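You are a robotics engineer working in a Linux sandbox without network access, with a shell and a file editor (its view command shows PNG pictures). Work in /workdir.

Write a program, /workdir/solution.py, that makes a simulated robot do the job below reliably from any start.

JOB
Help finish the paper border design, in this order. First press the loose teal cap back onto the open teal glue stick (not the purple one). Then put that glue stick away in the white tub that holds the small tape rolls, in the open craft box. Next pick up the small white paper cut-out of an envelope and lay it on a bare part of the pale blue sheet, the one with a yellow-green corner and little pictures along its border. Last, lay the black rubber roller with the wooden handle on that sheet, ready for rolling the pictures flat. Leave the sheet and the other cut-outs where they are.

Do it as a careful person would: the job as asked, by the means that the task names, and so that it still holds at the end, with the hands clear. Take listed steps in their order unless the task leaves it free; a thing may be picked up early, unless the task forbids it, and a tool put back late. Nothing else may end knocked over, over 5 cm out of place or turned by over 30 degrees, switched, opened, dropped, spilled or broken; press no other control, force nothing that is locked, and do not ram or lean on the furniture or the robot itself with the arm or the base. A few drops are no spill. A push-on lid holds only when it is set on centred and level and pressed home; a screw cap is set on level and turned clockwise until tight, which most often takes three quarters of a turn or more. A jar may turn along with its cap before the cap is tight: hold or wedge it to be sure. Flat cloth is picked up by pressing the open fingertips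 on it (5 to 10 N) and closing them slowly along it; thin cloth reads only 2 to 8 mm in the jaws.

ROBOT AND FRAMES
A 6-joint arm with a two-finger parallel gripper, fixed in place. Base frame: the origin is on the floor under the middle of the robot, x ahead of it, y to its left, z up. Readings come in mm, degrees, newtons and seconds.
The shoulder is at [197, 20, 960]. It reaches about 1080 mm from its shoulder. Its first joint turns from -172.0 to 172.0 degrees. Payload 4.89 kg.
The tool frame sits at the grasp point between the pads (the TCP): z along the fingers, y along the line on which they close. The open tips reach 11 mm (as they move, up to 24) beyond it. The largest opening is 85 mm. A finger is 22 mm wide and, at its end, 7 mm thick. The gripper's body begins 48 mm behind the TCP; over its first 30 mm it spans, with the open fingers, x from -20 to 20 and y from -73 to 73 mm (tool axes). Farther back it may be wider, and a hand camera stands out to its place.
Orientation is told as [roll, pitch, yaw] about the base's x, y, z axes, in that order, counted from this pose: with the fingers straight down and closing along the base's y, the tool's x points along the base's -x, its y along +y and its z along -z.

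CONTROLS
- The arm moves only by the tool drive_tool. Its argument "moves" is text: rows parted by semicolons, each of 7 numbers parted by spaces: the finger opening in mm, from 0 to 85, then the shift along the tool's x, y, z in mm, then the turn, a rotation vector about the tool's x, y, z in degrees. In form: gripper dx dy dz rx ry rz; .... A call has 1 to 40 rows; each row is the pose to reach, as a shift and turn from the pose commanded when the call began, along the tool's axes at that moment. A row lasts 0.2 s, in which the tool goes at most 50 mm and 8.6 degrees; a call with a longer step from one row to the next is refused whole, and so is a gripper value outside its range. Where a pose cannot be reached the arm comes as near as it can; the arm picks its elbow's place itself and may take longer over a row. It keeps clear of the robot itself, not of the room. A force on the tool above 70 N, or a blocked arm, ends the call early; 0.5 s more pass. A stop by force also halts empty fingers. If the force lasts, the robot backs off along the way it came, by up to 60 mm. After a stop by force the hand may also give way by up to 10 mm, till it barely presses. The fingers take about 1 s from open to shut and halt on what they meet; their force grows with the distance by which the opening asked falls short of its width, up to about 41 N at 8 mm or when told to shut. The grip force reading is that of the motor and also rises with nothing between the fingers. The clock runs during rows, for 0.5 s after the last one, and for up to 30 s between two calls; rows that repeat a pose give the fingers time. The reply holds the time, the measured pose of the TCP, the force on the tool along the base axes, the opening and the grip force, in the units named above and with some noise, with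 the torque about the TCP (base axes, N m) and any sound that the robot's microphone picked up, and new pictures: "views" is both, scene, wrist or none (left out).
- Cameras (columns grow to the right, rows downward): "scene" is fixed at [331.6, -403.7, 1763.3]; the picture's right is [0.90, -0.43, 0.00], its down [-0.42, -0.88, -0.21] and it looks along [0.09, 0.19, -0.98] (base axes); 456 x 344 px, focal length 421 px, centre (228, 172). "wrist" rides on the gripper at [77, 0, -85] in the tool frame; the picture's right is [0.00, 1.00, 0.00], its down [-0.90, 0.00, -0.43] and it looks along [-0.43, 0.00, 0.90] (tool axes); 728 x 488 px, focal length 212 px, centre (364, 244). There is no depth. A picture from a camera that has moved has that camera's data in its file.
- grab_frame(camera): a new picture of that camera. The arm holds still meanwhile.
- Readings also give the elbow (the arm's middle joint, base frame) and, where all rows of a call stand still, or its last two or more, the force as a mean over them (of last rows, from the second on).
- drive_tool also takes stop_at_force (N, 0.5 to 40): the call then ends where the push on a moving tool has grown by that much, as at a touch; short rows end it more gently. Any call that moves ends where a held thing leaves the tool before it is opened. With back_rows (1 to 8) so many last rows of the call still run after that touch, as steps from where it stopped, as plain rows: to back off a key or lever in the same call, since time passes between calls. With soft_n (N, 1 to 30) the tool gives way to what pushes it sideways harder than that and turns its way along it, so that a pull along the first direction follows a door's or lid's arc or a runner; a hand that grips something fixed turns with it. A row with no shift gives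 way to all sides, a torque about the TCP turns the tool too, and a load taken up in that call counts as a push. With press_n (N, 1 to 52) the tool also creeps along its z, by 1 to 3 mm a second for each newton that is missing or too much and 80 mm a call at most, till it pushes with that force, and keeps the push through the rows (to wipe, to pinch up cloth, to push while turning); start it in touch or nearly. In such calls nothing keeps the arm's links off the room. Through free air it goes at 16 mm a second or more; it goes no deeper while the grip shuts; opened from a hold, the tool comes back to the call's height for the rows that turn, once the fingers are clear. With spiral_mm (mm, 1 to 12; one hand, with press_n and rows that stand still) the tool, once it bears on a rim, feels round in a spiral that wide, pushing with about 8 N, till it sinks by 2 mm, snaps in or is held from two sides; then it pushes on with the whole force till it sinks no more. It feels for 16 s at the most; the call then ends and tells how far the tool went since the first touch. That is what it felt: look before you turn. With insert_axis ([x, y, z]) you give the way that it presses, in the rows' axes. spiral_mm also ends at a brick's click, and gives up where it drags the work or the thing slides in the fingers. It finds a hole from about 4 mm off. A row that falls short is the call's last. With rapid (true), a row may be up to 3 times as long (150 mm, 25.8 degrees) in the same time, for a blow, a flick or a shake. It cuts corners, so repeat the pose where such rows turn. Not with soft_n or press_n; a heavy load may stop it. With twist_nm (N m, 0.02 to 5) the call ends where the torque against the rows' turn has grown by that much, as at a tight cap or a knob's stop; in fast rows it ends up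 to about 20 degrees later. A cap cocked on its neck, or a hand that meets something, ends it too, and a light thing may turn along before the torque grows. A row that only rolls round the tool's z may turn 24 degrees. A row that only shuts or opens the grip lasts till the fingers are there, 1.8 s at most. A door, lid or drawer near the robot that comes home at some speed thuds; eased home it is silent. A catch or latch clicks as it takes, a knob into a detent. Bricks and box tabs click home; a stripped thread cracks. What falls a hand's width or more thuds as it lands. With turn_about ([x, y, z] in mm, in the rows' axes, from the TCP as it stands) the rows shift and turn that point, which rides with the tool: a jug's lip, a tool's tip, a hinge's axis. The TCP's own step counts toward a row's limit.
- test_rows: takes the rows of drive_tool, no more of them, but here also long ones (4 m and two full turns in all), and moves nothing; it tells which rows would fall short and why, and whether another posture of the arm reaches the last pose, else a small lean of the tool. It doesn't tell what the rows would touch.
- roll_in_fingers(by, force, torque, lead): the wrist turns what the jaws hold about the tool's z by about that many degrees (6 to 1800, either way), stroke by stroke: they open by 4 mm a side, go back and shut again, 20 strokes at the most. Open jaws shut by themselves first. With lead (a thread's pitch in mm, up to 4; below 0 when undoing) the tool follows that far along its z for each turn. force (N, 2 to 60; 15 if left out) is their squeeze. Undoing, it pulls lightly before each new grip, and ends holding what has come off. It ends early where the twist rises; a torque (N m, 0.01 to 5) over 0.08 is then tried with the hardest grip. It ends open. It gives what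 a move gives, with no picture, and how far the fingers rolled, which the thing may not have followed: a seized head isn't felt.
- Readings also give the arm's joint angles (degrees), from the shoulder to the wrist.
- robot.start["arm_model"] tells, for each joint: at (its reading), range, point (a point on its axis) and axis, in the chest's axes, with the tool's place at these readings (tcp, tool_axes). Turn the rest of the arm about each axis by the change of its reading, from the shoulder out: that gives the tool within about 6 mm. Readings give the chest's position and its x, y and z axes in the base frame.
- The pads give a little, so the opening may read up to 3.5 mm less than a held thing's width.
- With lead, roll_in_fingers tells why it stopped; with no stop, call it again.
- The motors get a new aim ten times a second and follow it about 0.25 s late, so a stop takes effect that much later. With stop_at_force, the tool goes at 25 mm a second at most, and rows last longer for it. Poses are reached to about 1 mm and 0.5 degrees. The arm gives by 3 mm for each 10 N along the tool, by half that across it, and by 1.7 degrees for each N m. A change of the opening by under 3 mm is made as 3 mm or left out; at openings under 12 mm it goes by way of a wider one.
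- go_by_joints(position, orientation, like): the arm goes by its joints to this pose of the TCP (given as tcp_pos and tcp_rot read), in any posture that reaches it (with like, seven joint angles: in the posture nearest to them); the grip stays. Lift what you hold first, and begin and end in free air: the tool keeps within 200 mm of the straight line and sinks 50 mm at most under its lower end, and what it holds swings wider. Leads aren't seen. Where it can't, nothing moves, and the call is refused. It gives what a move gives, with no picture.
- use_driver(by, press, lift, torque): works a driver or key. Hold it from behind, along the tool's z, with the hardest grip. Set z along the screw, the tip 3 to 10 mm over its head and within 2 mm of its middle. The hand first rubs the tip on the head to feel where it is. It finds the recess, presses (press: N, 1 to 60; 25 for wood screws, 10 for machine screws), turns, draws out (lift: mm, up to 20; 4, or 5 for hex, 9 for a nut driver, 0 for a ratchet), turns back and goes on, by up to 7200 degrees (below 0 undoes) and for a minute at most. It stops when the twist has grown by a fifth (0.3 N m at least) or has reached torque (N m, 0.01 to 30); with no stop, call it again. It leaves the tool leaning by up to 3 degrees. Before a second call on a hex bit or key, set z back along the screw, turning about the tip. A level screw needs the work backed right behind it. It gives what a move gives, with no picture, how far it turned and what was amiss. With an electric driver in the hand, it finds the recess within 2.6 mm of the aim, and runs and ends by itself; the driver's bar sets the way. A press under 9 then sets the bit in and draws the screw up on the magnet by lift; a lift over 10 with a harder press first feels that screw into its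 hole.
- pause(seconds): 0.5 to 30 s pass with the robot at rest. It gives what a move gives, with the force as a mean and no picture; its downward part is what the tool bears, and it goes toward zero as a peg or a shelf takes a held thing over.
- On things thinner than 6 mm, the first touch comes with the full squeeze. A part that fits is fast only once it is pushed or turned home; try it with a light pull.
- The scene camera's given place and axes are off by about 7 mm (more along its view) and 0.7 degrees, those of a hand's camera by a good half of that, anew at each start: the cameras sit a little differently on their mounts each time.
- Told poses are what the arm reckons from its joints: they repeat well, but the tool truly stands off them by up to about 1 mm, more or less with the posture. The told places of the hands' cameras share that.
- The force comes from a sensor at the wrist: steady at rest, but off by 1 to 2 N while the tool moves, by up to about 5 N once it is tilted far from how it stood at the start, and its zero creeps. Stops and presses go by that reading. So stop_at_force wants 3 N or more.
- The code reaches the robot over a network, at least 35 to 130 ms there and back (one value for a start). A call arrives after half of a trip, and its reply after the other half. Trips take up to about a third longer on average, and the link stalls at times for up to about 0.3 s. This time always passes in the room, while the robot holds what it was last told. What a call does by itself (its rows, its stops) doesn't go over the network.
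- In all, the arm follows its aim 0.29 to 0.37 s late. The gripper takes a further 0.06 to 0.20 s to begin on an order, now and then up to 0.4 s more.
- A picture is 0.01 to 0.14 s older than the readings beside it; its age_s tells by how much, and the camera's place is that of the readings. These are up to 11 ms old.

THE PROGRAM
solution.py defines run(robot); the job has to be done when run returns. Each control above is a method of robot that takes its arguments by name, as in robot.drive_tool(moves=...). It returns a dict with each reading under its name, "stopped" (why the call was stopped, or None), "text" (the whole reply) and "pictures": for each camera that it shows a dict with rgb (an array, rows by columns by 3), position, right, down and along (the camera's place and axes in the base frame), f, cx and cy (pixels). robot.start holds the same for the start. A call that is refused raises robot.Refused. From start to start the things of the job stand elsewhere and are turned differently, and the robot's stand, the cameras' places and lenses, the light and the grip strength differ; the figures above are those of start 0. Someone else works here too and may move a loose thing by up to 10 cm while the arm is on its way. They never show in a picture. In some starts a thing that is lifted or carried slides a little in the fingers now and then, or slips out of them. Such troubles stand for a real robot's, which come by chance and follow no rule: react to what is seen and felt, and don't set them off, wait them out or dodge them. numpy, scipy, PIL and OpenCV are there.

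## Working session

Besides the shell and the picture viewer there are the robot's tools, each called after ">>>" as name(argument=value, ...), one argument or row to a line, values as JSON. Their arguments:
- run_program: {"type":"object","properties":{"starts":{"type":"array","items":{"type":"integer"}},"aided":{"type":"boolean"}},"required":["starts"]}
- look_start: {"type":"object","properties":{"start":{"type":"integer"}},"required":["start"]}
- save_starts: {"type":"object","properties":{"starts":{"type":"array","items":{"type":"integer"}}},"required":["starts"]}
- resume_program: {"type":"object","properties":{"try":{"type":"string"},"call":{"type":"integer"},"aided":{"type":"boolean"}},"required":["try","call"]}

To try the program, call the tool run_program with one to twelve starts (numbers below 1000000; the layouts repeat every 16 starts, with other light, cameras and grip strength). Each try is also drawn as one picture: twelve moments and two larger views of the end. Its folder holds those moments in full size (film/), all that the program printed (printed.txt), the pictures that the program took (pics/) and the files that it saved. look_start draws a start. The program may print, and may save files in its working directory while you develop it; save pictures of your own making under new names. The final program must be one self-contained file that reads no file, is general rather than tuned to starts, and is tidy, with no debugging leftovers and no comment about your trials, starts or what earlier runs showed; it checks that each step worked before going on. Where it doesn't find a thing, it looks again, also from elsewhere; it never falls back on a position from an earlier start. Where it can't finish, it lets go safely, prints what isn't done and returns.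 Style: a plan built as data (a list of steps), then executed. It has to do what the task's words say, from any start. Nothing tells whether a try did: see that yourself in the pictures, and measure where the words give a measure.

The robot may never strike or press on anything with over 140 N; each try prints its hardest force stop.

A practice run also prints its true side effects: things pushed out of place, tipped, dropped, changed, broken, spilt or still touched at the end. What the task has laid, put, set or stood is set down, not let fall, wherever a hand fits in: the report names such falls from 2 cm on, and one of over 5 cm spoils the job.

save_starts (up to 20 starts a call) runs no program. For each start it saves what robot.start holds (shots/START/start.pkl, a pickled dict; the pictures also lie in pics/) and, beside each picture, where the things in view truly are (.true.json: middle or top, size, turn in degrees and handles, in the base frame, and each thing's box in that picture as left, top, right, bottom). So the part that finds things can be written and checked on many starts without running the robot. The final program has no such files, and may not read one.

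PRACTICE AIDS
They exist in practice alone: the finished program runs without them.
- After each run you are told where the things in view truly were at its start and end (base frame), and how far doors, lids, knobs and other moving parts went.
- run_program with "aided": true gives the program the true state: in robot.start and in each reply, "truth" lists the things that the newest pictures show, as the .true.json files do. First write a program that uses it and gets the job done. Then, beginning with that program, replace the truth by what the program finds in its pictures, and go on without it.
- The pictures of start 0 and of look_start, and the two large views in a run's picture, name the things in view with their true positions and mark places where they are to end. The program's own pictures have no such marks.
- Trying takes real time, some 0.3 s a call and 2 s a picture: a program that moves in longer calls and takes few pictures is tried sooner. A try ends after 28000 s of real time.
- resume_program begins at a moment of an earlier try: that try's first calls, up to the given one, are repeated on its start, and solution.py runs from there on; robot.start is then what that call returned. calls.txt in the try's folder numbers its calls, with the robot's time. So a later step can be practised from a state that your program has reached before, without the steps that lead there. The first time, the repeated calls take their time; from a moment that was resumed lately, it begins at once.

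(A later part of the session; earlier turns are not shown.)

```bash
cd /workdir && cat src/e_job.py
```

```text
# ---------------------------------------------------------------- the job

AT_HANDLE = 38.0          # opening of the jaws beside the roller's handle
AT_ROD = 44.0             # and beside the cap or the glue stick

# What the fingers hold: its outline and a point of it in the tool frame, the hand's angles at which it
# is level, and how its ends lay in the picture when it was gripped.
Held = namedtuple('Held', 'name width body point angles offsets', defaults=(None,) * 4)


class Sheet(namedtuple('Sheet', 'chart room spot rollers prints gaps')):
    """The sheet's bare part, the envelope's spot on it, and the ways in which the roller fits on it."""

    def room_at(self, points):
        return self.chart.grid.read(self.room, points)


class Job:
    """The actions of the plan.  Each one looks first, acts, and raises Trouble unless it worked."""

    def __init__(self, robot):
        self.robot, self.arm = robot, Arm(robot)
        self.z = self.table = self.chart = self.sheet = self.held = self.roller_goal = None
        self.views, self.surveys = [], 0
        self.places, self.falls = {}, {}    # by name: things as last seen, and where they left the fingers
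        self.cap_is_on = False

    # ------------------------------------------------------------ looking

    def survey(self):
        """Picture the table from above; each further survey looks from other places."""
        arm = self.arm
        z = arm.ceiling - 320.0 if self.z is None else self.z
        points = survey_points(self.robot.start['pictures']['scene'], z, 3 + self.surveys % 2)
        points = min(points, points[::-1], key=lambda way: apart(way[0], arm.pose.position))
        distance = (405.0, 350.0, 330.0)[self.surveys % 3]
        self.views = [arm.look(point, distance, 0.6 * outward(point), grip=None if self.held else WIDE)
                      for point in points]
        self.surveys += 1
        if self.z is None:
            self.z = calibrate(self.views, arm.mount, find_table_height(self.views), False)
            arm.ceiling = self.z + 235.0
        self.draw_chart()

    def draw_chart(self):
        self.table = find_table(self.views, self.z)
        chart = self.chart = Chart(self.views, self.table, self.z)
        towers = chart.distance(chart.towers)
        self.arm.crowded = lambda pose: hand_room(chart, towers, [pose]) < 10.0

    def calibrate_camera(self):
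        """Turn the camera over the small things, touch the bare table, and fit the camera's mount."""
        arm, chart = self.arm, self.chart
        scraps = cv2.morphologyEx(np.uint8(chart.clutter), cv2.MORPH_TOPHAT, disc(22)) > 0
        points, tall = chart.grid.points(self.z), chart.distance(chart.tall)
        handy = self.table.holds(points, 120.0) & (radius_of(points) < 780.0)
        variety = blur(cv2.Canny(255 * np.uint8(scraps), 50, 150), 30.0)
        middle = points[np.unravel_index((variety * (handy & (tall > 150.0))).argmax(), tall.shape)]
        for turn in (-115.0, 0.0, 115.0):
            arm.travel(Pose(middle + 150.0 * UP, np.array([0.0, 0.0, swing(middle) + turn])),
                       None if turn < 0 else self.z + 150.0, look=True)
            self.views.append(arm.view)
        self.z = calibrate(self.views, arm.mount, self.z, False)
        self.draw_chart()
        spot = self.bare_spot(middle, 45.0, 140.0)
        pose = Pose.placing(TIPS, spot, arm.pose.angles)
        arm.travel(pose.shifted(24.0 * UP), self.z + 130.0, grip=0.0)
        if not arm.feel(pose.shifted(-24.0 * UP), 3.0, 3.0):
            raise Trouble('the table is not where the pictures put it')
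        self.z = arm.pose.position[2] - TIP - 0.2
        arm.ceiling = self.z + 235.0
        arm.lift(110.0, grip=WIDE)
        calibrate(self.views, arm.mount, self.z, True)
        self.draw_chart()

    def tall_things(self, chart):
        """The cells of what could be knocked over; the teal stick counts where it now stands."""
        stick = self.places.get('glue stick')
        return chart.tall | (chart.covered(stick.body(), 4.0) if stick and stick.standing else False)

    def ground(self):
        """What lies and stands on the table now, but for the thing in the fingers."""
        chart, roller = self.chart, self.places.get('roller')
        under = chart.covered(roller.footprint(), 10.0) if roller else np.zeros(chart.grid.shape, bool)
        clutter = chart.clutter & ~under
        if self.sheet:
            clutter &= self.sheet.room_at(chart.grid.points(self.z)) < -4.0
        if self.held and self.held.name == 'roller':
            under[:] = False
        return Ground(chart, clutter | under, opened(clutter, 10) | under, self.tall_things(chart))

    def bare_spot(self, near, gap, headroom):
        """The place on bare table nearest to a point, with that gap to all things and more to the large ones."""
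        ground, points = self.ground(), self.chart.grid.points(self.z)
        lacks = (gap - ground.scraps, headroom - ground.tall, headroom - 40.0 - ground.bulky,
                 1.5 * headroom - ground.towers, 90.0 - self.table.inside(points), radius_of(points) - 800.0)
        cost = np.linalg.norm((points - near)[..., :2], axis=-1) + 20.0 * np.maximum(lacks, 0.0).sum(0)
        return points[np.unravel_index(cost.argmin(), cost.shape)]

    def look_about(self, point, distance, spread):
        """Two pictures from either side of a point, from where nothing tall hides it."""
        chart, point = self.chart, at_height(point, self.z)
        tall = chart.distance(chart.tall & ~chart.covered(point[None], 26.0))

        def clear_sight(turn):
            line = point + np.outer([-70.0, -45.0, 45.0, 70.0], heading(outward(point) + turn + 90))
            return min(chart.grid.read(tall, line).min(), 15.0) - 0.05 * abs(turn)

        yaw = outward(point) + max(range(-75, 76, 15), key=clear_sight)
        sides = sorted((point + side * spread * heading(yaw + 90) for side in (-1, 1)),
                       key=lambda side: apart(side, self.arm.pose.position))
        grip = None if self.held else WIDE
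        return [self.arm.look(sides[0], distance, yaw, grip=grip),
                self.arm.look(sides[1], distance, yaw, self.arm.pose.position[2], grip)]

    def locate(self, name, guess, close_look):
        """Find a thing: where it fell or was last seen, where the survey suggests, and then in new surveys."""
        last = self.falls.get(name, self.places[name][0] if self.places.get(name) else None)
        for attempt in range(4):
            if attempt > 1:
                self.survey()
            if attempt == 1 and name in self.falls:
                continue
            for point in guess()[:3] if attempt else [] if last is None else [last]:
                found = close_look(point)
                if found and apart(found[0], point) > 45.0:
                    found = close_look(found[0])
                if found:
                    self.places[name] = found
                    return found
        self.places.pop(name, None)
        raise Trouble(f'the {name} is nowhere to be seen')

    def locate_rod(self, name, length, other=None):
        def pick_from(views, grid, least, rises):
            rods = find_rods(views, grid, self.z, length, least, rises)
            return [rod for rod in rods if not other or apart(rod.centre, other.centre) > 22.0]

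        def guess():
            rods = pick_from(self.views, self.chart.grid, 0.15, rises[::2])
            return [rod.centre for k, rod in enumerate(rods)
                    if all(apart(rod.centre, better.centre) > 30.0 for better in rods[:k])]

        def close_look(point):
            views = self.look_about(point, *((200.0, 80.0) if length == CAP_HEIGHT else (260.0, 140.0)))
            rod = next(iter(pick_from(views, Grid.around(point, 170.0, 2.0), 0.35, rises)), None)
            if rod and rod.standing and length != STICK_HEIGHT:
                rod = settle_rod(views, rod)
            return rod and turned_right_way(views, rod)

        rises = (0.0, 14.0, 35.0) if name in self.falls else (0.0,)
        return self.locate(name, guess, close_look)

    def note_roller(self):
        """Note where the roller lies, to keep clear of it."""
        self.places['roller'] = find_roller(self.views, self.chart.grid, self.z, self.chart.top)

    # ------------------------------------------------------------ holding

    def roomy_yaw(self, point, opening, wish, own_radius=0.0):
        """The yaw nearest to `wish` at which the open fingers have room beside a point."""
        chart = self.chart
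        others = chart.tall & (np.linalg.norm(chart.grid.points(0.0)[..., :2] - point[:2], axis=-1) > own_radius)
        distance = chart.distance(others)

        def merit(yaw):
            room = hand_room(chart, distance, [Pose(point, np.array([0.0, 0.0, yaw]))], finger_balls(opening))
            return min(room, 25.0) - 0.03 * abs(yaw - wish)

        return max((yaw for yaw in wish + np.arange(-180.0, 181.0, 5.0) if wrist_allows(yaw, point)), key=merit)

    def check_grip(self):
        held = self.held
        if abs(self.arm.opening - held.width) > max(0.2 * held.width, 0.8):
            self.held, self.falls[held.name] = None, at_height(self.arm.pose.outer(TIPS), self.z)
            raise Trouble(f'the {held.name} is not in the fingers')

    def grip_rod(self, name):
        self.arm.jaws(30.0, 10.0, look=True)
        self.held = Held(name, 2 * ROD_RADIUS)
        self.check_grip()
        self.places.pop(name, None)

    def take_standing(self, name, rod, depth):
        """Grip a standing cap or stick with the fingertips that far below its top, and note how it is held."""
        arm, half = self.arm, rod.length / 2 * UP
        yaw = self.roomy_yaw(rod.centre, 50.0, outward(rod.centre), 22.0)
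        for _ in range(2):
            hover = arm.upright(TIPS, rod.centre + half + 14.0 * UP, yaw)
            arm.travel(hover, max(hover.position[2] + 25.0, self.z + 135.0), grip=50.0, look=True)
            seen = settle_rod([arm.view], rod, True)
            if share_within(arm.view, 'teal', seen.body()) < 0.3:
                raise Trouble(f'the {name} has been moved')
            rod, shift = seen, apart(seen.centre, rod.centre)
            if shift < 4.0:
                break
        if arm.feel(arm.upright(TIPS, rod.centre + half - depth * UP, yaw)):
            raise Trouble(f'the fingers met something beside the {name}')
        self.grip_rod(name)
        rod = settle_rod([arm.view], rod._replace(centre=at_height(arm.pose.outer(TIPS), rod.centre[2])), True)
        self.held = self.held._replace(body=arm.pose.inner(rod.body()), point=arm.pose.inner(rod.centre - half),
                                       angles=arm.pose.angles, offsets=end_offsets(arm.view, rod.body()))

    def take_fallen(self, name, rod, grasp, angles):
        """Grip a fallen cap or stick across its middle; `angles` are the hand's when it is to be set down."""
        arm = self.arm
        arm.travel(grasp.shifted(-45.0 * grasp.axes[:, 2]), self.z + 150.0, grip=AT_ROD - 4.0)
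        arm.feel(grasp, 3.0, 4.0)
        if np.linalg.norm(arm.pose.position - grasp.position) > 7.0:
            raise Trouble(f'the fingers met something beside the {name}')
        self.grip_rod(name)
        self.held = self.held._replace(body=grasp.inner(rod.body()), point=grasp.inner(rod.centre), angles=angles)

    def take_lying(self, name, rod):
        """Grip a lying or leaning cap or stick from above."""
        yaw = swing(rod.centre) + wrap(angle_of(rod.axis) - swing(rod.centre), 180.0)
        grasp = self.arm.upright(TIPS - 10.0 * UP, rod.centre, yaw)
        slope = np.degrees(np.arcsin(rod.axis[2])) * np.sign(rod.axis @ heading(yaw))
        self.take_fallen(name, rod, grasp, grasp.angles + [0.0, slope, 0.0])

    def holding(self, target, yaw, tilt=0.0):
        """The pose at which the noted point of the held thing is at `target`."""
        return Pose.placing(self.held.point, target, [self.held.angles[0], self.held.angles[1] + tilt, yaw])

    def resting(self, spot, yaw):
        """The pose at which the held thing rests on a spot."""
        pose = self.holding(spot, np.clip(yaw, swing(spot) - WRIST_RANGE, swing(spot) + WRIST_RANGE))
        return pose.shifted((spot[2] - pose.outer(self.held.body)[:, 2].min()) * UP)

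    def carry(self, goal, **options):
        """Lift the held thing and bring it low over the table until it is above its place at the pose `goal`."""
        arm = self.arm
        way = [arm.raised(pose, 0.0) for pose in self.ground().route(arm.pose, goal, self.held.body)]
        arm.follow(arm.between(way[:1], 15.0, 8.0) + way[1:], **options)
        self.check_grip()

    def lower(self, goal):
        """Lower the held thing until it touches; give how far above the pose `goal` that was."""
        self.arm.feel(goal.shifted(-7.0 * UP), 3.0)
        self.check_grip()
        return self.arm.pose.position[2] - goal.position[2]

    def let_go(self, opening):
        arm = self.arm
        arm.jaws(self.held.width + 4.0, opening)
        self.falls.pop(self.held.name, None)
        self.held = None
        arm.follow([arm.raised(arm.pose.shifted(-45.0 * arm.pose.axes[:, 2]), 0.0)], step=15.0)

    def set_down(self, spot, yaw):
        """Put the held thing on a spot of the table, to be found and taken there afresh."""
        name, goal = self.held.name, self.resting(spot, yaw)
        self.carry(goal)
        self.lower(goal)
        self.let_go(AT_ROD)
        self.falls[name] = spot

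    def bring_to_open(self, name, rod):
        """Move a fallen cap or stick to where the hand has room to swing, and lay it across the arm."""
        if rod.standing:
            self.take_standing(name, rod, 17.0)
        else:
            self.take_lying(name, rod)
        spot = self.bare_spot(rod.centre, 35.0, 190.0)
        self.set_down(spot, swing(spot) + np.copysign(90.0, self.arm.pose.angles[2] - swing(rod.centre)))

    def tip_over(self, name, rod):
        """Give a fallen cap or stick a quarter turn toward standing the right way up, swinging the hand sideways."""
        arm, across = self.arm, swing(rod.centre) + 90.0
        foot_side = across if rod.standing else angle_of(-rod.axis)
        yaw = across + wrap(foot_side - across, 180.0)
        pitches = np.linspace(-40.0, 50.0, 13)[::1 if abs(wrap(foot_side - yaw)) < 90.0 else -1]

        def hand(height, pitch):
            return Pose.placing(TIPS - 4.5 * UP, at_height(rod.centre, self.z + height), [0.0, pitch, yaw])

        heights = (rod.length / 2, ROD_RADIUS)[::1 if rod.standing else -1]
        grasp, goal = hand(heights[0], pitches[0]), hand(heights[1], pitches[-1])
        turn = [hand(rod.length / 2 + 16.0, pitch) for pitch in pitches]
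        if not arm.can_follow(arm.route(grasp, self.z + 150.0) + turn + [goal]):
            raise Trouble(f'the arm cannot turn the {name} where it lies')
        self.take_fallen(name, rod, grasp, goal.angles)
< truncated lines 283-448 >
...if not self.places['tub'].holds(self.locate_rod('glue stick', CAPPED_HEIGHT).centre):
                raise Trouble('the glue stick is not in the tub')

    # ------------------------------------------------------------ the envelope

    def find_sheet(self):
        """Find the sheet's bare part, and a spot on it for the envelope that leaves room for the roller."""
        if self.sheet:
            return
        for attempt in range(3):
            if attempt:
                self.survey()
            bare = self.chart.bare_sheet()
            if bare is not None:
                break
        else:
            raise Trouble('the sheet is nowhere to be seen')
        chart = self.chart
        room = -chart.distance(bare)
        rollers, prints, gaps = roller_places(chart, room, chart.distance(chart.tall))
        spots = chart.grid.points(self.z)[::3, ::3][room[::3, ::3] > min(36.0, room.max() - 6.0)]
        spot = max(spots, key=lambda spot: min(chart.grid.read(room, spot)[0] - 33.0,
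                                               gaps_beside(prints, gaps, spot).max()))
        self.sheet = Sheet(chart, room, spot, rollers, prints, gaps)

    def find_envelope(self):
        def guess():
            found = find_envelope(self.views, self.chart.grid, self.z)
            return [found.centre] if found else []

        def close_look(point):
            view = self.arm.look(point, 235.0, np.clip(self.arm.pose.angles[2], swing(point) - 90, swing(point) + 90),
                                 grip=WIDE)
            return find_envelope([view], Grid.around(point, 150.0, 1.0), self.z)

        return self.locate('envelope', guess, close_look)

    def slide_envelope(self):
        """Slide the envelope under the shut fingertips until its end juts over the table's edge."""
        arm = self.arm
        for _ in range(4):
            envelope = self.find_envelope()
            if self.table.beyond(envelope.centre) > -60.0:
                self.see_edge(arm.view, envelope.centre)
            jut = self.table.beyond(envelope.centre) + ENVELOPE_LENGTH / 2
            if abs(jut - OVERHANG) < 3.5 and abs(wrap(envelope.angle - self.table.edge.angle, 180.0)) < 12.0:
                return
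            path = self.way_to_edge(envelope)
            arm.travel(path[0].shifted(45.0 * UP), self.z + 150.0, grip=40.0, look=True)
            if not self.still_there(envelope):
                continue
            arm.follow([path[0].shifted(10.0 * UP)], grip=0.0)
            arm.jaws(0.0)
            if not arm.feel(path[0].shifted(-6.0 * UP), 3.0, 3.0):
                raise Trouble('the fingertips do not reach the envelope')
            arm.follow(path, step=12.0, turn=6.0, press_n=4.0)
            arm.lift(25.0, step=8.0)
            self.places['envelope'] = Flat(at_height(path[-1].position, self.z), self.table.edge.angle)
        raise Trouble('the envelope does not come to the edge')

    def still_there(self, envelope):
        """Whether the last picture shows white paper all over the envelope's place."""
        view = self.arm.view
        inside, outside = (view.sample(view.blue, rectangle(*envelope, ENVELOPE_LENGTH - less, ENVELOPE_WIDTH - less, 6)[None])
                           for less in (8.0, -8.0))
        return np.mean(inside - outside > 0.08) > 0.6

    def see_edge(self, view, near):
        table = self.table
        edge = find_edge(view, near - table.beyond(near) * heading(table.edge.angle), table.edge.angle)
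        if edge:
            shift = (edge.centre - table.edge.centre) @ heading(table.edge.angle + 90)
            self.table = table._replace(edge=edge, sides=np.subtract(table.sides, shift))

    def way_to_edge(self, envelope):
        """Picture the way from the envelope to the table's edge afresh, and plan the slide."""
        arm, table = self.arm, self.table
        inward = -heading(table.edge.angle)
        foot = envelope.centre + table.beyond(envelope.centre) * inward
        views = [arm.view]
        if apart(foot, envelope.centre) > 60.0:
            across = heading(table.edge.angle + 90)
            middle = (foot + envelope.centre) / 2
            for point in (middle + 70.0 * across, middle - 70.0 * across, foot + 50.0 * inward):
                views.append(arm.look(point, 260.0, arm.pose.angles[2], over=self.z + 175.0))
            self.see_edge(views[-1], foot)
        chart = Chart(views if len(views) > 1 else views + self.views, self.table, self.z)
        clutter = chart.clutter & ~chart.covered(rectangle(*envelope, ENVELOPE_LENGTH, ENVELOPE_WIDTH), 6.0)
        if self.places.get('roller'):
            clutter |= chart.covered(self.places['roller'].footprint(), 0.0)
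        return plan_slide(chart, self.table, envelope, chart.distance(clutter),
                          self.chart.grid.read(self.ground().tall, chart.grid.points(self.z)))

    def take_envelope(self):
        """Take the jutting end by its faces, from the side."""
        arm, envelope, edge = self.arm, self.places['envelope'], self.table.edge
        tips = envelope.centre + (6.0 - self.table.beyond(envelope.centre)) * heading(edge.angle) + 4.0 * UP
        for swivel in (15.0, 0.0, 25.0, -12.0, 35.0, -25.0):
            grasp = Pose.placing(TIPS, tips, sideways(wrap(edge.angle + 180.0) + swivel, 10.0))
            ready = grasp.shifted(-40.0 * grasp.axes[:, 2])
            high = ready.shifted(150.0 * UP)
            way = [Pose(high.position, grasp.angles * [0, 0, 1]), high, ready]
            if arm.can_follow(way + [grasp]):
                break
        else:
            raise Trouble('the arm cannot come at the envelope from the side')
        arm.follow(way, grip=24.0)
        if arm.feel(grasp):
            raise Trouble('the fingers met something at the edge')
        arm.jaws(18.0, 12.0, 0.0)
        self.held = Held('envelope', 1.4)
        self.check_grip()
        arm.lift(25.0, step=8.0)
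        self.check_grip()

    def lay_envelope(self):
        """Bring the envelope's far end down onto the sheet, open the fingers and draw them out from under it."""
        arm, chart, spot = self.arm, self.sheet.chart, self.sheet.spot
        others = chart.distance(self.tall_things(chart) | chart.clutter & (self.sheet.room < -45.0))
        steep = Pose(at_height(arm.pose.position, self.z + 165.0), sideways(arm.pose.angles[2] + 90.0, 38.0))

        def release(direction):
            return Pose.placing(TIPS, spot - 16.0 * heading(direction) + 13.5 * UP, sideways(direction, 38.0))

        def merit(direction):
            poses = [release(direction), release(direction).shifted(-40.0 * heading(direction))]
            return min(hand_room(chart, others, poses), 70.0) - 0.1 * abs(direction - steep.angles[2] - 90.0)

        for direction in sorted(outward(spot) + np.arange(-75.0, 76.0, 15.0), key=merit, reverse=True):
            pose = release(direction)
            way = [steep, Pose(at_height(pose.position, steep.position[2]), pose.angles), pose.shifted(18.0 * UP)]
            if arm.can_follow(way + [pose, pose.shifted(-40.0 * heading(direction))]):
                break
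        else:
            raise Trouble('the arm cannot bring the envelope to the sheet')
        arm.follow(way, step=35.0)
        self.check_grip()
        arm.feel(pose, 3.0, 4.0)
        arm.jaws(12.0, 12.0)
        self.held, self.places['envelope'] = None, Flat(spot, direction)
        self.falls.pop('envelope', None)
        arm.follow([arm.pose.shifted(-38.0 * heading(direction))], step=6.0)
        high = arm.raised(arm.pose, self.z + 170.0)
        arm.follow([high, Pose(high.position, high.angles * [0, 0, 1])])

    def check_envelope(self):
        spot = self.places['envelope'].centre
        view = self.arm.look(spot, 250.0, outward(spot), over=self.z + 165.0, grip=WIDE)
        envelope = find_envelope([view], Grid.around(spot, 110.0, 1.0), self.z, False)
        if not envelope or self.sheet.room_at(envelope.centre)[0] < 15.0:
            raise Trouble('the envelope does not lie on the bare part of the sheet')
        self.places['envelope'] = envelope

    # ------------------------------------------------------------ the roller

    def find_roller(self, yaw=None):
        def guess():
            found = find_roller(self.views, self.chart.grid, self.z, self.chart.top)
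            return [found.drum] if found else []

        def close_look(point):
            known = self.places.get('roller')
            middle = known.spine(CROSSBAR) if known and apart(known.drum, point) < 5.0 else point
            aim = (280.0, outward(point)) if yaw is None else (215.0, yaw)
            view = self.arm.look(at_height(middle, self.z), *aim, grip=WIDE)
            grid = Grid.around(point, 170.0, 2.0)
            return find_roller([view], grid, self.z, self.table.holds(grid.points(self.z), -25.0))

        return self.locate('roller', guess, close_look)

    def plan_roller(self, roller):
        """A grasp on the handle, next to the frame; where the roller is to lie; and the turn between them."""
        arm, sheet, chart = self.arm, self.sheet, self.chart
        tall = chart.distance(self.tall_things(chart))
        gaps = gaps_beside(sheet.prints, sheet.gaps, self.places['envelope'].centre)
        options = []
        for distance, flip in itertools.product((HANDLE_START + 12.0, HANDLE_START + 28.0), (0.0, 180.0)):
            point = roller.spine(distance)
            yaw = swing(point) + wrap(roller.angle + flip - swing(point))
            lean = np.radians(np.abs(arm.upright(TIPS - 8.0 * UP, point, yaw).angles[:2]))
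            dip = (point[2] - self.z - 2.5 - np.sin(lean) @ [AT_HANDLE / 2 + 7.0, 11.0]) / np.cos(lean).prod()
            grasp = arm.upright(TIPS - min(dip, 10.0) * UP, point, yaw)
            room = min(hand_room(chart, tall, [grasp]), 15.0)
            for goal, gap in zip(sheet.rollers, gaps):
                turn = swing(goal.drum) + wrap(yaw + goal.angle - roller.angle - swing(goal.drum)) - yaw
                if gap > gaps.max() - 12.0 and wrist_allows(yaw, point) and wrist_allows(yaw + turn, goal.spine(distance)):
                    effort = 0.02 * abs(turn) + 0.03 * apart(goal.drum, roller.drum) + 0.5 * distance + 0.04 * flip
                    options.append((gap + 2 * room - effort, grasp, goal, turn))
        if not options:
            raise Trouble('the wrist cannot turn the roller onto the sheet')
        return max(options, key=lambda option: option[0])[1:]

    def take_roller(self):
        arm, roller = self.arm, self.find_roller()
        for _ in range(4):
            earlier, roller = roller, self.find_roller(self.plan_roller(roller)[0].angles[2])
            if apart(earlier.spine(HANDLE_START), roller.spine(HANDLE_START)) < 6.0:
                break
        grasp, goal, turn = self.plan_roller(roller)
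        arm.travel(grasp.shifted(-45.0 * grasp.axes[:, 2]), self.z + 130.0, grip=AT_HANDLE, look=True)
        if share_within(arm.view, 'dark', roller.drum_body()) < 0.85:
            raise Trouble('the roller has been moved')
        if arm.feel(grasp):
            raise Trouble('the fingers met something beside the handle')
        arm.jaws(26.0, 0.0)
        self.held = Held('roller', 2 * HANDLE_RADIUS - 1.0, arm.pose.inner(roller.footprint()),
                         arm.pose.inner(roller.drum), arm.pose.angles)
        self.check_grip()
        self.roller_goal = goal, self.holding(goal.drum, arm.pose.angles[2] + turn)

    def lay_roller(self):
        goal, pose = self.roller_goal
        self.carry(pose)
        self.arm.feel(pose.shifted(-0.5 * UP), 16.0, 4.0)
        self.check_grip()
        self.let_go(AT_HANDLE)
        self.places['roller'] = goal

    def check_roller(self):
        goal = self.places['roller']
        view = self.arm.look(at_height(goal.spine(55.0), self.z), 300.0, self.arm.pose.angles[2], grip=WIDE)
        roller = find_roller([view], Grid.around(goal.drum, 120.0, 2.0), self.z)
        if not roller or self.sheet.room_at(roller.footprint()).min() < -25.0:
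            raise Trouble('the roller does not lie on the sheet')
        self.places['roller'] = roller

    # ------------------------------------------------------------ after trouble, and at the end

    def put_down(self):
        """Set down what the fingers still hold, on the nearest bare table."""
        arm = self.arm
        if self.held:
            self.check_grip()
            here = arm.pose.outer(TIPS)
            if self.held.name == 'envelope':
                return self.lay_envelope()
            if self.held.body is not None:
                if here[2] > self.z + 70.0:
                    arm.lift(max(self.z + 125.0 - here[2], 10.0), step=10.0)
                gap = 60.0 if self.held.name == 'roller' else 30.0
                self.set_down(self.bare_spot(here, gap, 95.0), arm.pose.angles[2])

    def clear_hand(self):
        """Open the fingers and rise clear of everything, with the fingers down."""
        arm = self.arm
        if arm.grip < 30.0:
            arm.jaws(max(arm.opening + 12.0, 30.0))
        self.held = None
        if arm.pose.outer(TIPS)[2] < self.z + 60.0 and np.abs(arm.pose.angles[:2]).max() > 30.0:
            arm.follow([arm.pose.shifted(-35.0 * (arm.pose.axes[:, 2] + 0.18 * UP))], step=10.0)
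        high = arm.raised(arm.pose, arm.ceiling)
        arm.follow([high, arm.raised(Pose(high.position, high.angles * [0, 0, 1]), arm.ceiling)], step=30.0)


Step = namedtuple('Step', 'goal tries actions')

PLAN = [
    Step('look over the table', 2, [Job.survey, Job.calibrate_camera, Job.note_roller]),
    Step('press the cap onto the teal glue stick', 10,
         [Job.find_open_stick, Job.take_cap, Job.set_cap_on, Job.press_cap]),
    Step('put the glue stick in the tape tub', 8, [Job.find_tub, Job.take_stick, Job.put_in_tub, Job.check_stick]),
    Step('lay the envelope on the sheet', 4,
         [Job.find_sheet, Job.slide_envelope, Job.take_envelope, Job.lay_envelope, Job.check_envelope]),
    Step('lay the roller on the sheet', 10, [Job.take_roller, Job.lay_roller, Job.check_roller]),
]


def attempt(job, actions):
    """Run actions in order; tell whether all of them worked."""
    try:
        for action in actions:
            action(job)
    except Trouble as trouble:
        print(f'Trouble: {trouble}.')
        return False
    return True


def back_off(job):
    """Set down what is held and take the hand clear, in spite of further trouble."""
    for action in (Job.put_down, Job.clear_hand):
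        any(attempt(job, [action]) for _ in range(3))


def run(robot):
    job = Job(robot)
    for number, step in enumerate(PLAN):
        for _ in range(step.tries):
            if attempt(job, step.actions):
                print(f'Done: {step.goal}.')
                break
            back_off(job)
        else:
            print('Not done: ' + '; '.join(later.goal for later in PLAN[number:]) + '.')
            return
    back_off(job)
```

```bash
cd /workdir && sed -n 280,452p src/e_job.py
```

```text
        if not arm.can_follow(arm.route(grasp, self.z + 150.0) + turn + [goal]):
            raise Trouble(f'the arm cannot turn the {name} where it lies')
        self.take_fallen(name, rod, grasp, goal.angles)
        arm.follow(turn, step=12.0)
        self.lower(goal)
        self.let_go(AT_ROD)
        self.falls[name] = at_height(rod.centre, self.z)
        self.clear_hand()

    def find_upright(self, name, length, other=None):
        """Find the cap or the open stick, and stand it the right way up if it has fallen."""
        for _ in range(7):
            rod = self.locate_rod(name, length, other)
            if rod.axis[2] > 0.7:
                return rod
            in_open = apart(self.bare_spot(rod.centre, 0.0, 170.0), rod.centre) < 25.0
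            if in_open and abs(rod.axis @ heading(swing(rod.centre))) < 0.35:
                self.tip_over(name, rod)
            else:
                self.bring_to_open(name, rod)
        raise Trouble(f'the {name} does not come to stand')

    # ------------------------------------------------------------ the cap

    def find_open_stick(self):
        stick = self.places.get('glue stick')
        if stick and not self.cap_is_on and 'cap' in self.falls and apart(self.falls['cap'], stick.centre) < 40.0:
            top = circle(at_height(stick.centre, self.z + CAPPED_HEIGHT + 4.0), 5.0)[None]
            views = self.look_about(stick.centre, 260.0, 140.0)
            self.cap_is_on = min(view.sample(view.teal, top).mean() for view in views) > 0.5
        if not self.cap_is_on:
            self.find_upright('glue stick', STICK_HEIGHT)

    def take_cap(self):
        if not self.cap_is_on:
            self.take_standing('cap', self.find_upright('cap', CAP_HEIGHT, self.places['glue stick']), 19.0)

    def see_neck(self):
        """Bring the cap beside the open stick; give the middle of its top, seen from above, and the hand's yaw."""
        arm = self.arm
        for _ in range(4):
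            stick = self.places['glue stick']
            neck = at_height(stick.centre, self.z + STICK_HEIGHT)
            yaw = self.roomy_yaw(neck, 50.0, self.table.edge.angle - 180.0 * np.sign(self.table.edge.angle), 24.0)
            pose = arm.upright(CAMERA + 152.0 * UP, neck, yaw)
            if apart(pose.position, arm.pose.position) > 90.0:
                self.carry(pose)
            arm.travel(pose, pose.position[2], step=25.0, look=True)
            self.check_grip()
            found = centre_of_neck(arm.view, neck)
            if found is None:
                raise Trouble('the glue stick has been moved')
            self.places['glue stick'] = stick._replace(centre=at_height(found, stick.centre[2]))
            if apart(found, neck) < 5.0:
                return found, yaw
        raise Trouble("the glue stick's top cannot be made out")

    def cap_has_slid(self):
        """Whether the last picture shows the cap's ends elsewhere than when it was gripped."""
        offsets = end_offsets(self.arm.view, self.arm.pose.outer(self.held.body))
        return np.abs(offsets - self.held.offsets).max() > 1.6

    def set_cap_on(self):
        """Hook the tilted cap over the stick's neck and level it as it sinks."""
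        if self.cap_is_on:
            return
        arm = self.arm
        entry = [(3.5, 4.0, 16), (3.5, 0.8, 16), (3.5, 0.8, 16), (1.0, 0.8, 16), (-2.0, 0.8, 16), (-2.0, 0.0, 13),
                 (-2.0, -0.7, 10), (-2.0, -1.5, 7), (-2.0, -2.5, 4), (-1.5, -4.0, 1), (0.0, -6.0, 0), (0.0, -8.0, 0)]
        for ahead, aside in ((0, 0), (0, 0), (0, 1.3), (0, -1.3), (1.3, 0), (-1.3, 0)):
            neck, yaw = self.see_neck()
            if self.cap_has_slid():
                raise Trouble('the cap has slid in the fingers')
            neck = neck + ahead * heading(yaw) + aside * heading(yaw + 90)

            def tilted(back, up, tilt):
                return self.holding(neck - back * heading(yaw) + up * UP, yaw, -tilt)

            arm.follow([tilted(3.5, 32.0, 16), tilted(3.5, 9.0, 16)], step=25.0)
            arm.follow([tilted(3.5, 8.0, 16)])
            arm.follow([tilted(*waypoint) for waypoint in entry], stop_at_force=4.0)
            self.check_grip()
            if arm.pose.outer(self.held.point)[2] < neck[2] - 5.5:
                arm.heard = ''
                arm.feel(tilted(0.0, -17.0, 0), 12.0, 2.0)
                self.cap_is_on = True
                return self.let_go(AT_ROD)
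            arm.lift(20.0, step=5.0)
        raise Trouble('the cap does not go onto the neck')

    def press_cap(self):
        """Press on the cap's top with the shut fingertips until it snaps home."""
        arm = self.arm
        top = at_height(self.places['glue stick'].centre, self.z + CAPPED_HEIGHT)
        pose = arm.upright(TIPS, top, arm.pose.angles[2])

        def excess():
            """By how much the cap's top stands higher than that of a capped stick."""
            if not arm.feel(pose.shifted(-5.0 * UP), 3.0, 2.0):
                self.cap_is_on, self.falls['cap'] = False, top
                raise Trouble('the cap is not on the stick')
            return arm.pose.position[2] - pose.position[2]

        arm.travel(pose.shifted(22.0 * UP), pose.position[2] + 22.0, grip=0.0)
        arm.jaws(0.0)
        if excess() > 8.5:
            cap, self.cap_is_on = Rod(arm.pose.outer(TIPS) - CAP_HEIGHT / 2 * UP, UP, CAP_HEIGHT), False
            arm.lift(20.0, step=10.0)
            self.take_standing('cap', cap, 17.0)
            raise Trouble('the cap sits askew on the neck')
        for force in (15.0, 28.0, 40.0, 52.0):
            if 'snap' not in arm.heard:
                arm.press(force)
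        arm.lift(25.0, step=4.0)
        if 'snap' not in arm.heard and excess() > 1.2:
            raise Trouble('the cap has not snapped home')
        arm.lift(20.0)
        self.falls.clear()
        self.places['glue stick'] = Rod(top - CAPPED_HEIGHT / 2 * UP, UP, CAPPED_HEIGHT)

    # ------------------------------------------------------------ the tub

    def find_tub(self):
        def guess():
            return find_rings(self.views, self.chart.grid, self.z, 'navy', 1.0, 0.05, 3)

        def close_look(point):
            view = self.arm.look(at_height(point, self.z), 250.0, outward(point), over=self.z + 165.0,
                                 grip=None if self.held else WIDE)
            return find_tub([view], point, self.z)

        if 'tub' not in self.places:
            self.locate('tub', guess, close_look)

    def take_stick(self):
        """Take the capped stick, unless it has come to lie in the tub where the fingers do not fit."""
        stick = self.locate_rod('glue stick', CAPPED_HEIGHT)
        try:
            if stick.standing:
                self.take_standing('glue stick', stick, 35.0)
            else:
                self.take_lying('glue stick', stick)
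        except Trouble:
            if not self.places['tub'].holds(stick.centre):
                raise
            self.clear_hand()

    def put_in_tub(self):
        """Stand the stick on the tub's floor beside the rolls or, if it was taken lying, lay it along the tub."""
        if not self.held:
            return
        tub, standing = self.places['tub'], self.held.offsets is not None
        spot = free_spot(tub) if standing else tub.centre
        yaw = angle_of(spot - tub.centre) if standing else tub.angle
        goal = self.resting(spot, self.arm.pose.angles[2] + wrap(yaw - self.arm.pose.angles[2], 180.0))
        self.carry(goal, step=25.0)
        if self.lower(goal) > (8.0 if standing else ROLL_TOP + 2.0):
            del self.places['tub']
            raise Trouble("the glue stick met something above the tub's floor")
        centre = self.arm.pose.outer(self.held.body).mean(0)
        self.let_go(AT_ROD - 2.0)
        self.places['glue stick'] = Rod(centre, UP if standing else heading(tub.angle), CAPPED_HEIGHT)

    def check_stick(self):
        stick = self.places['glue stick']
        view = self.arm.look(stick.centre, 215.0, self.arm.pose.angles[2], grip=WIDE)
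        if share_within(view, 'teal', stick.body()) < 0.3:
            self.falls['glue stick'] = stick.centre
            if not self.places['tub'].holds(self.locate_rod('glue stick', CAPPED_HEIGHT).centre):
                raise Trouble('the glue stick is not in the tub')

    # ------------------------------------------------------------ the envelope
```

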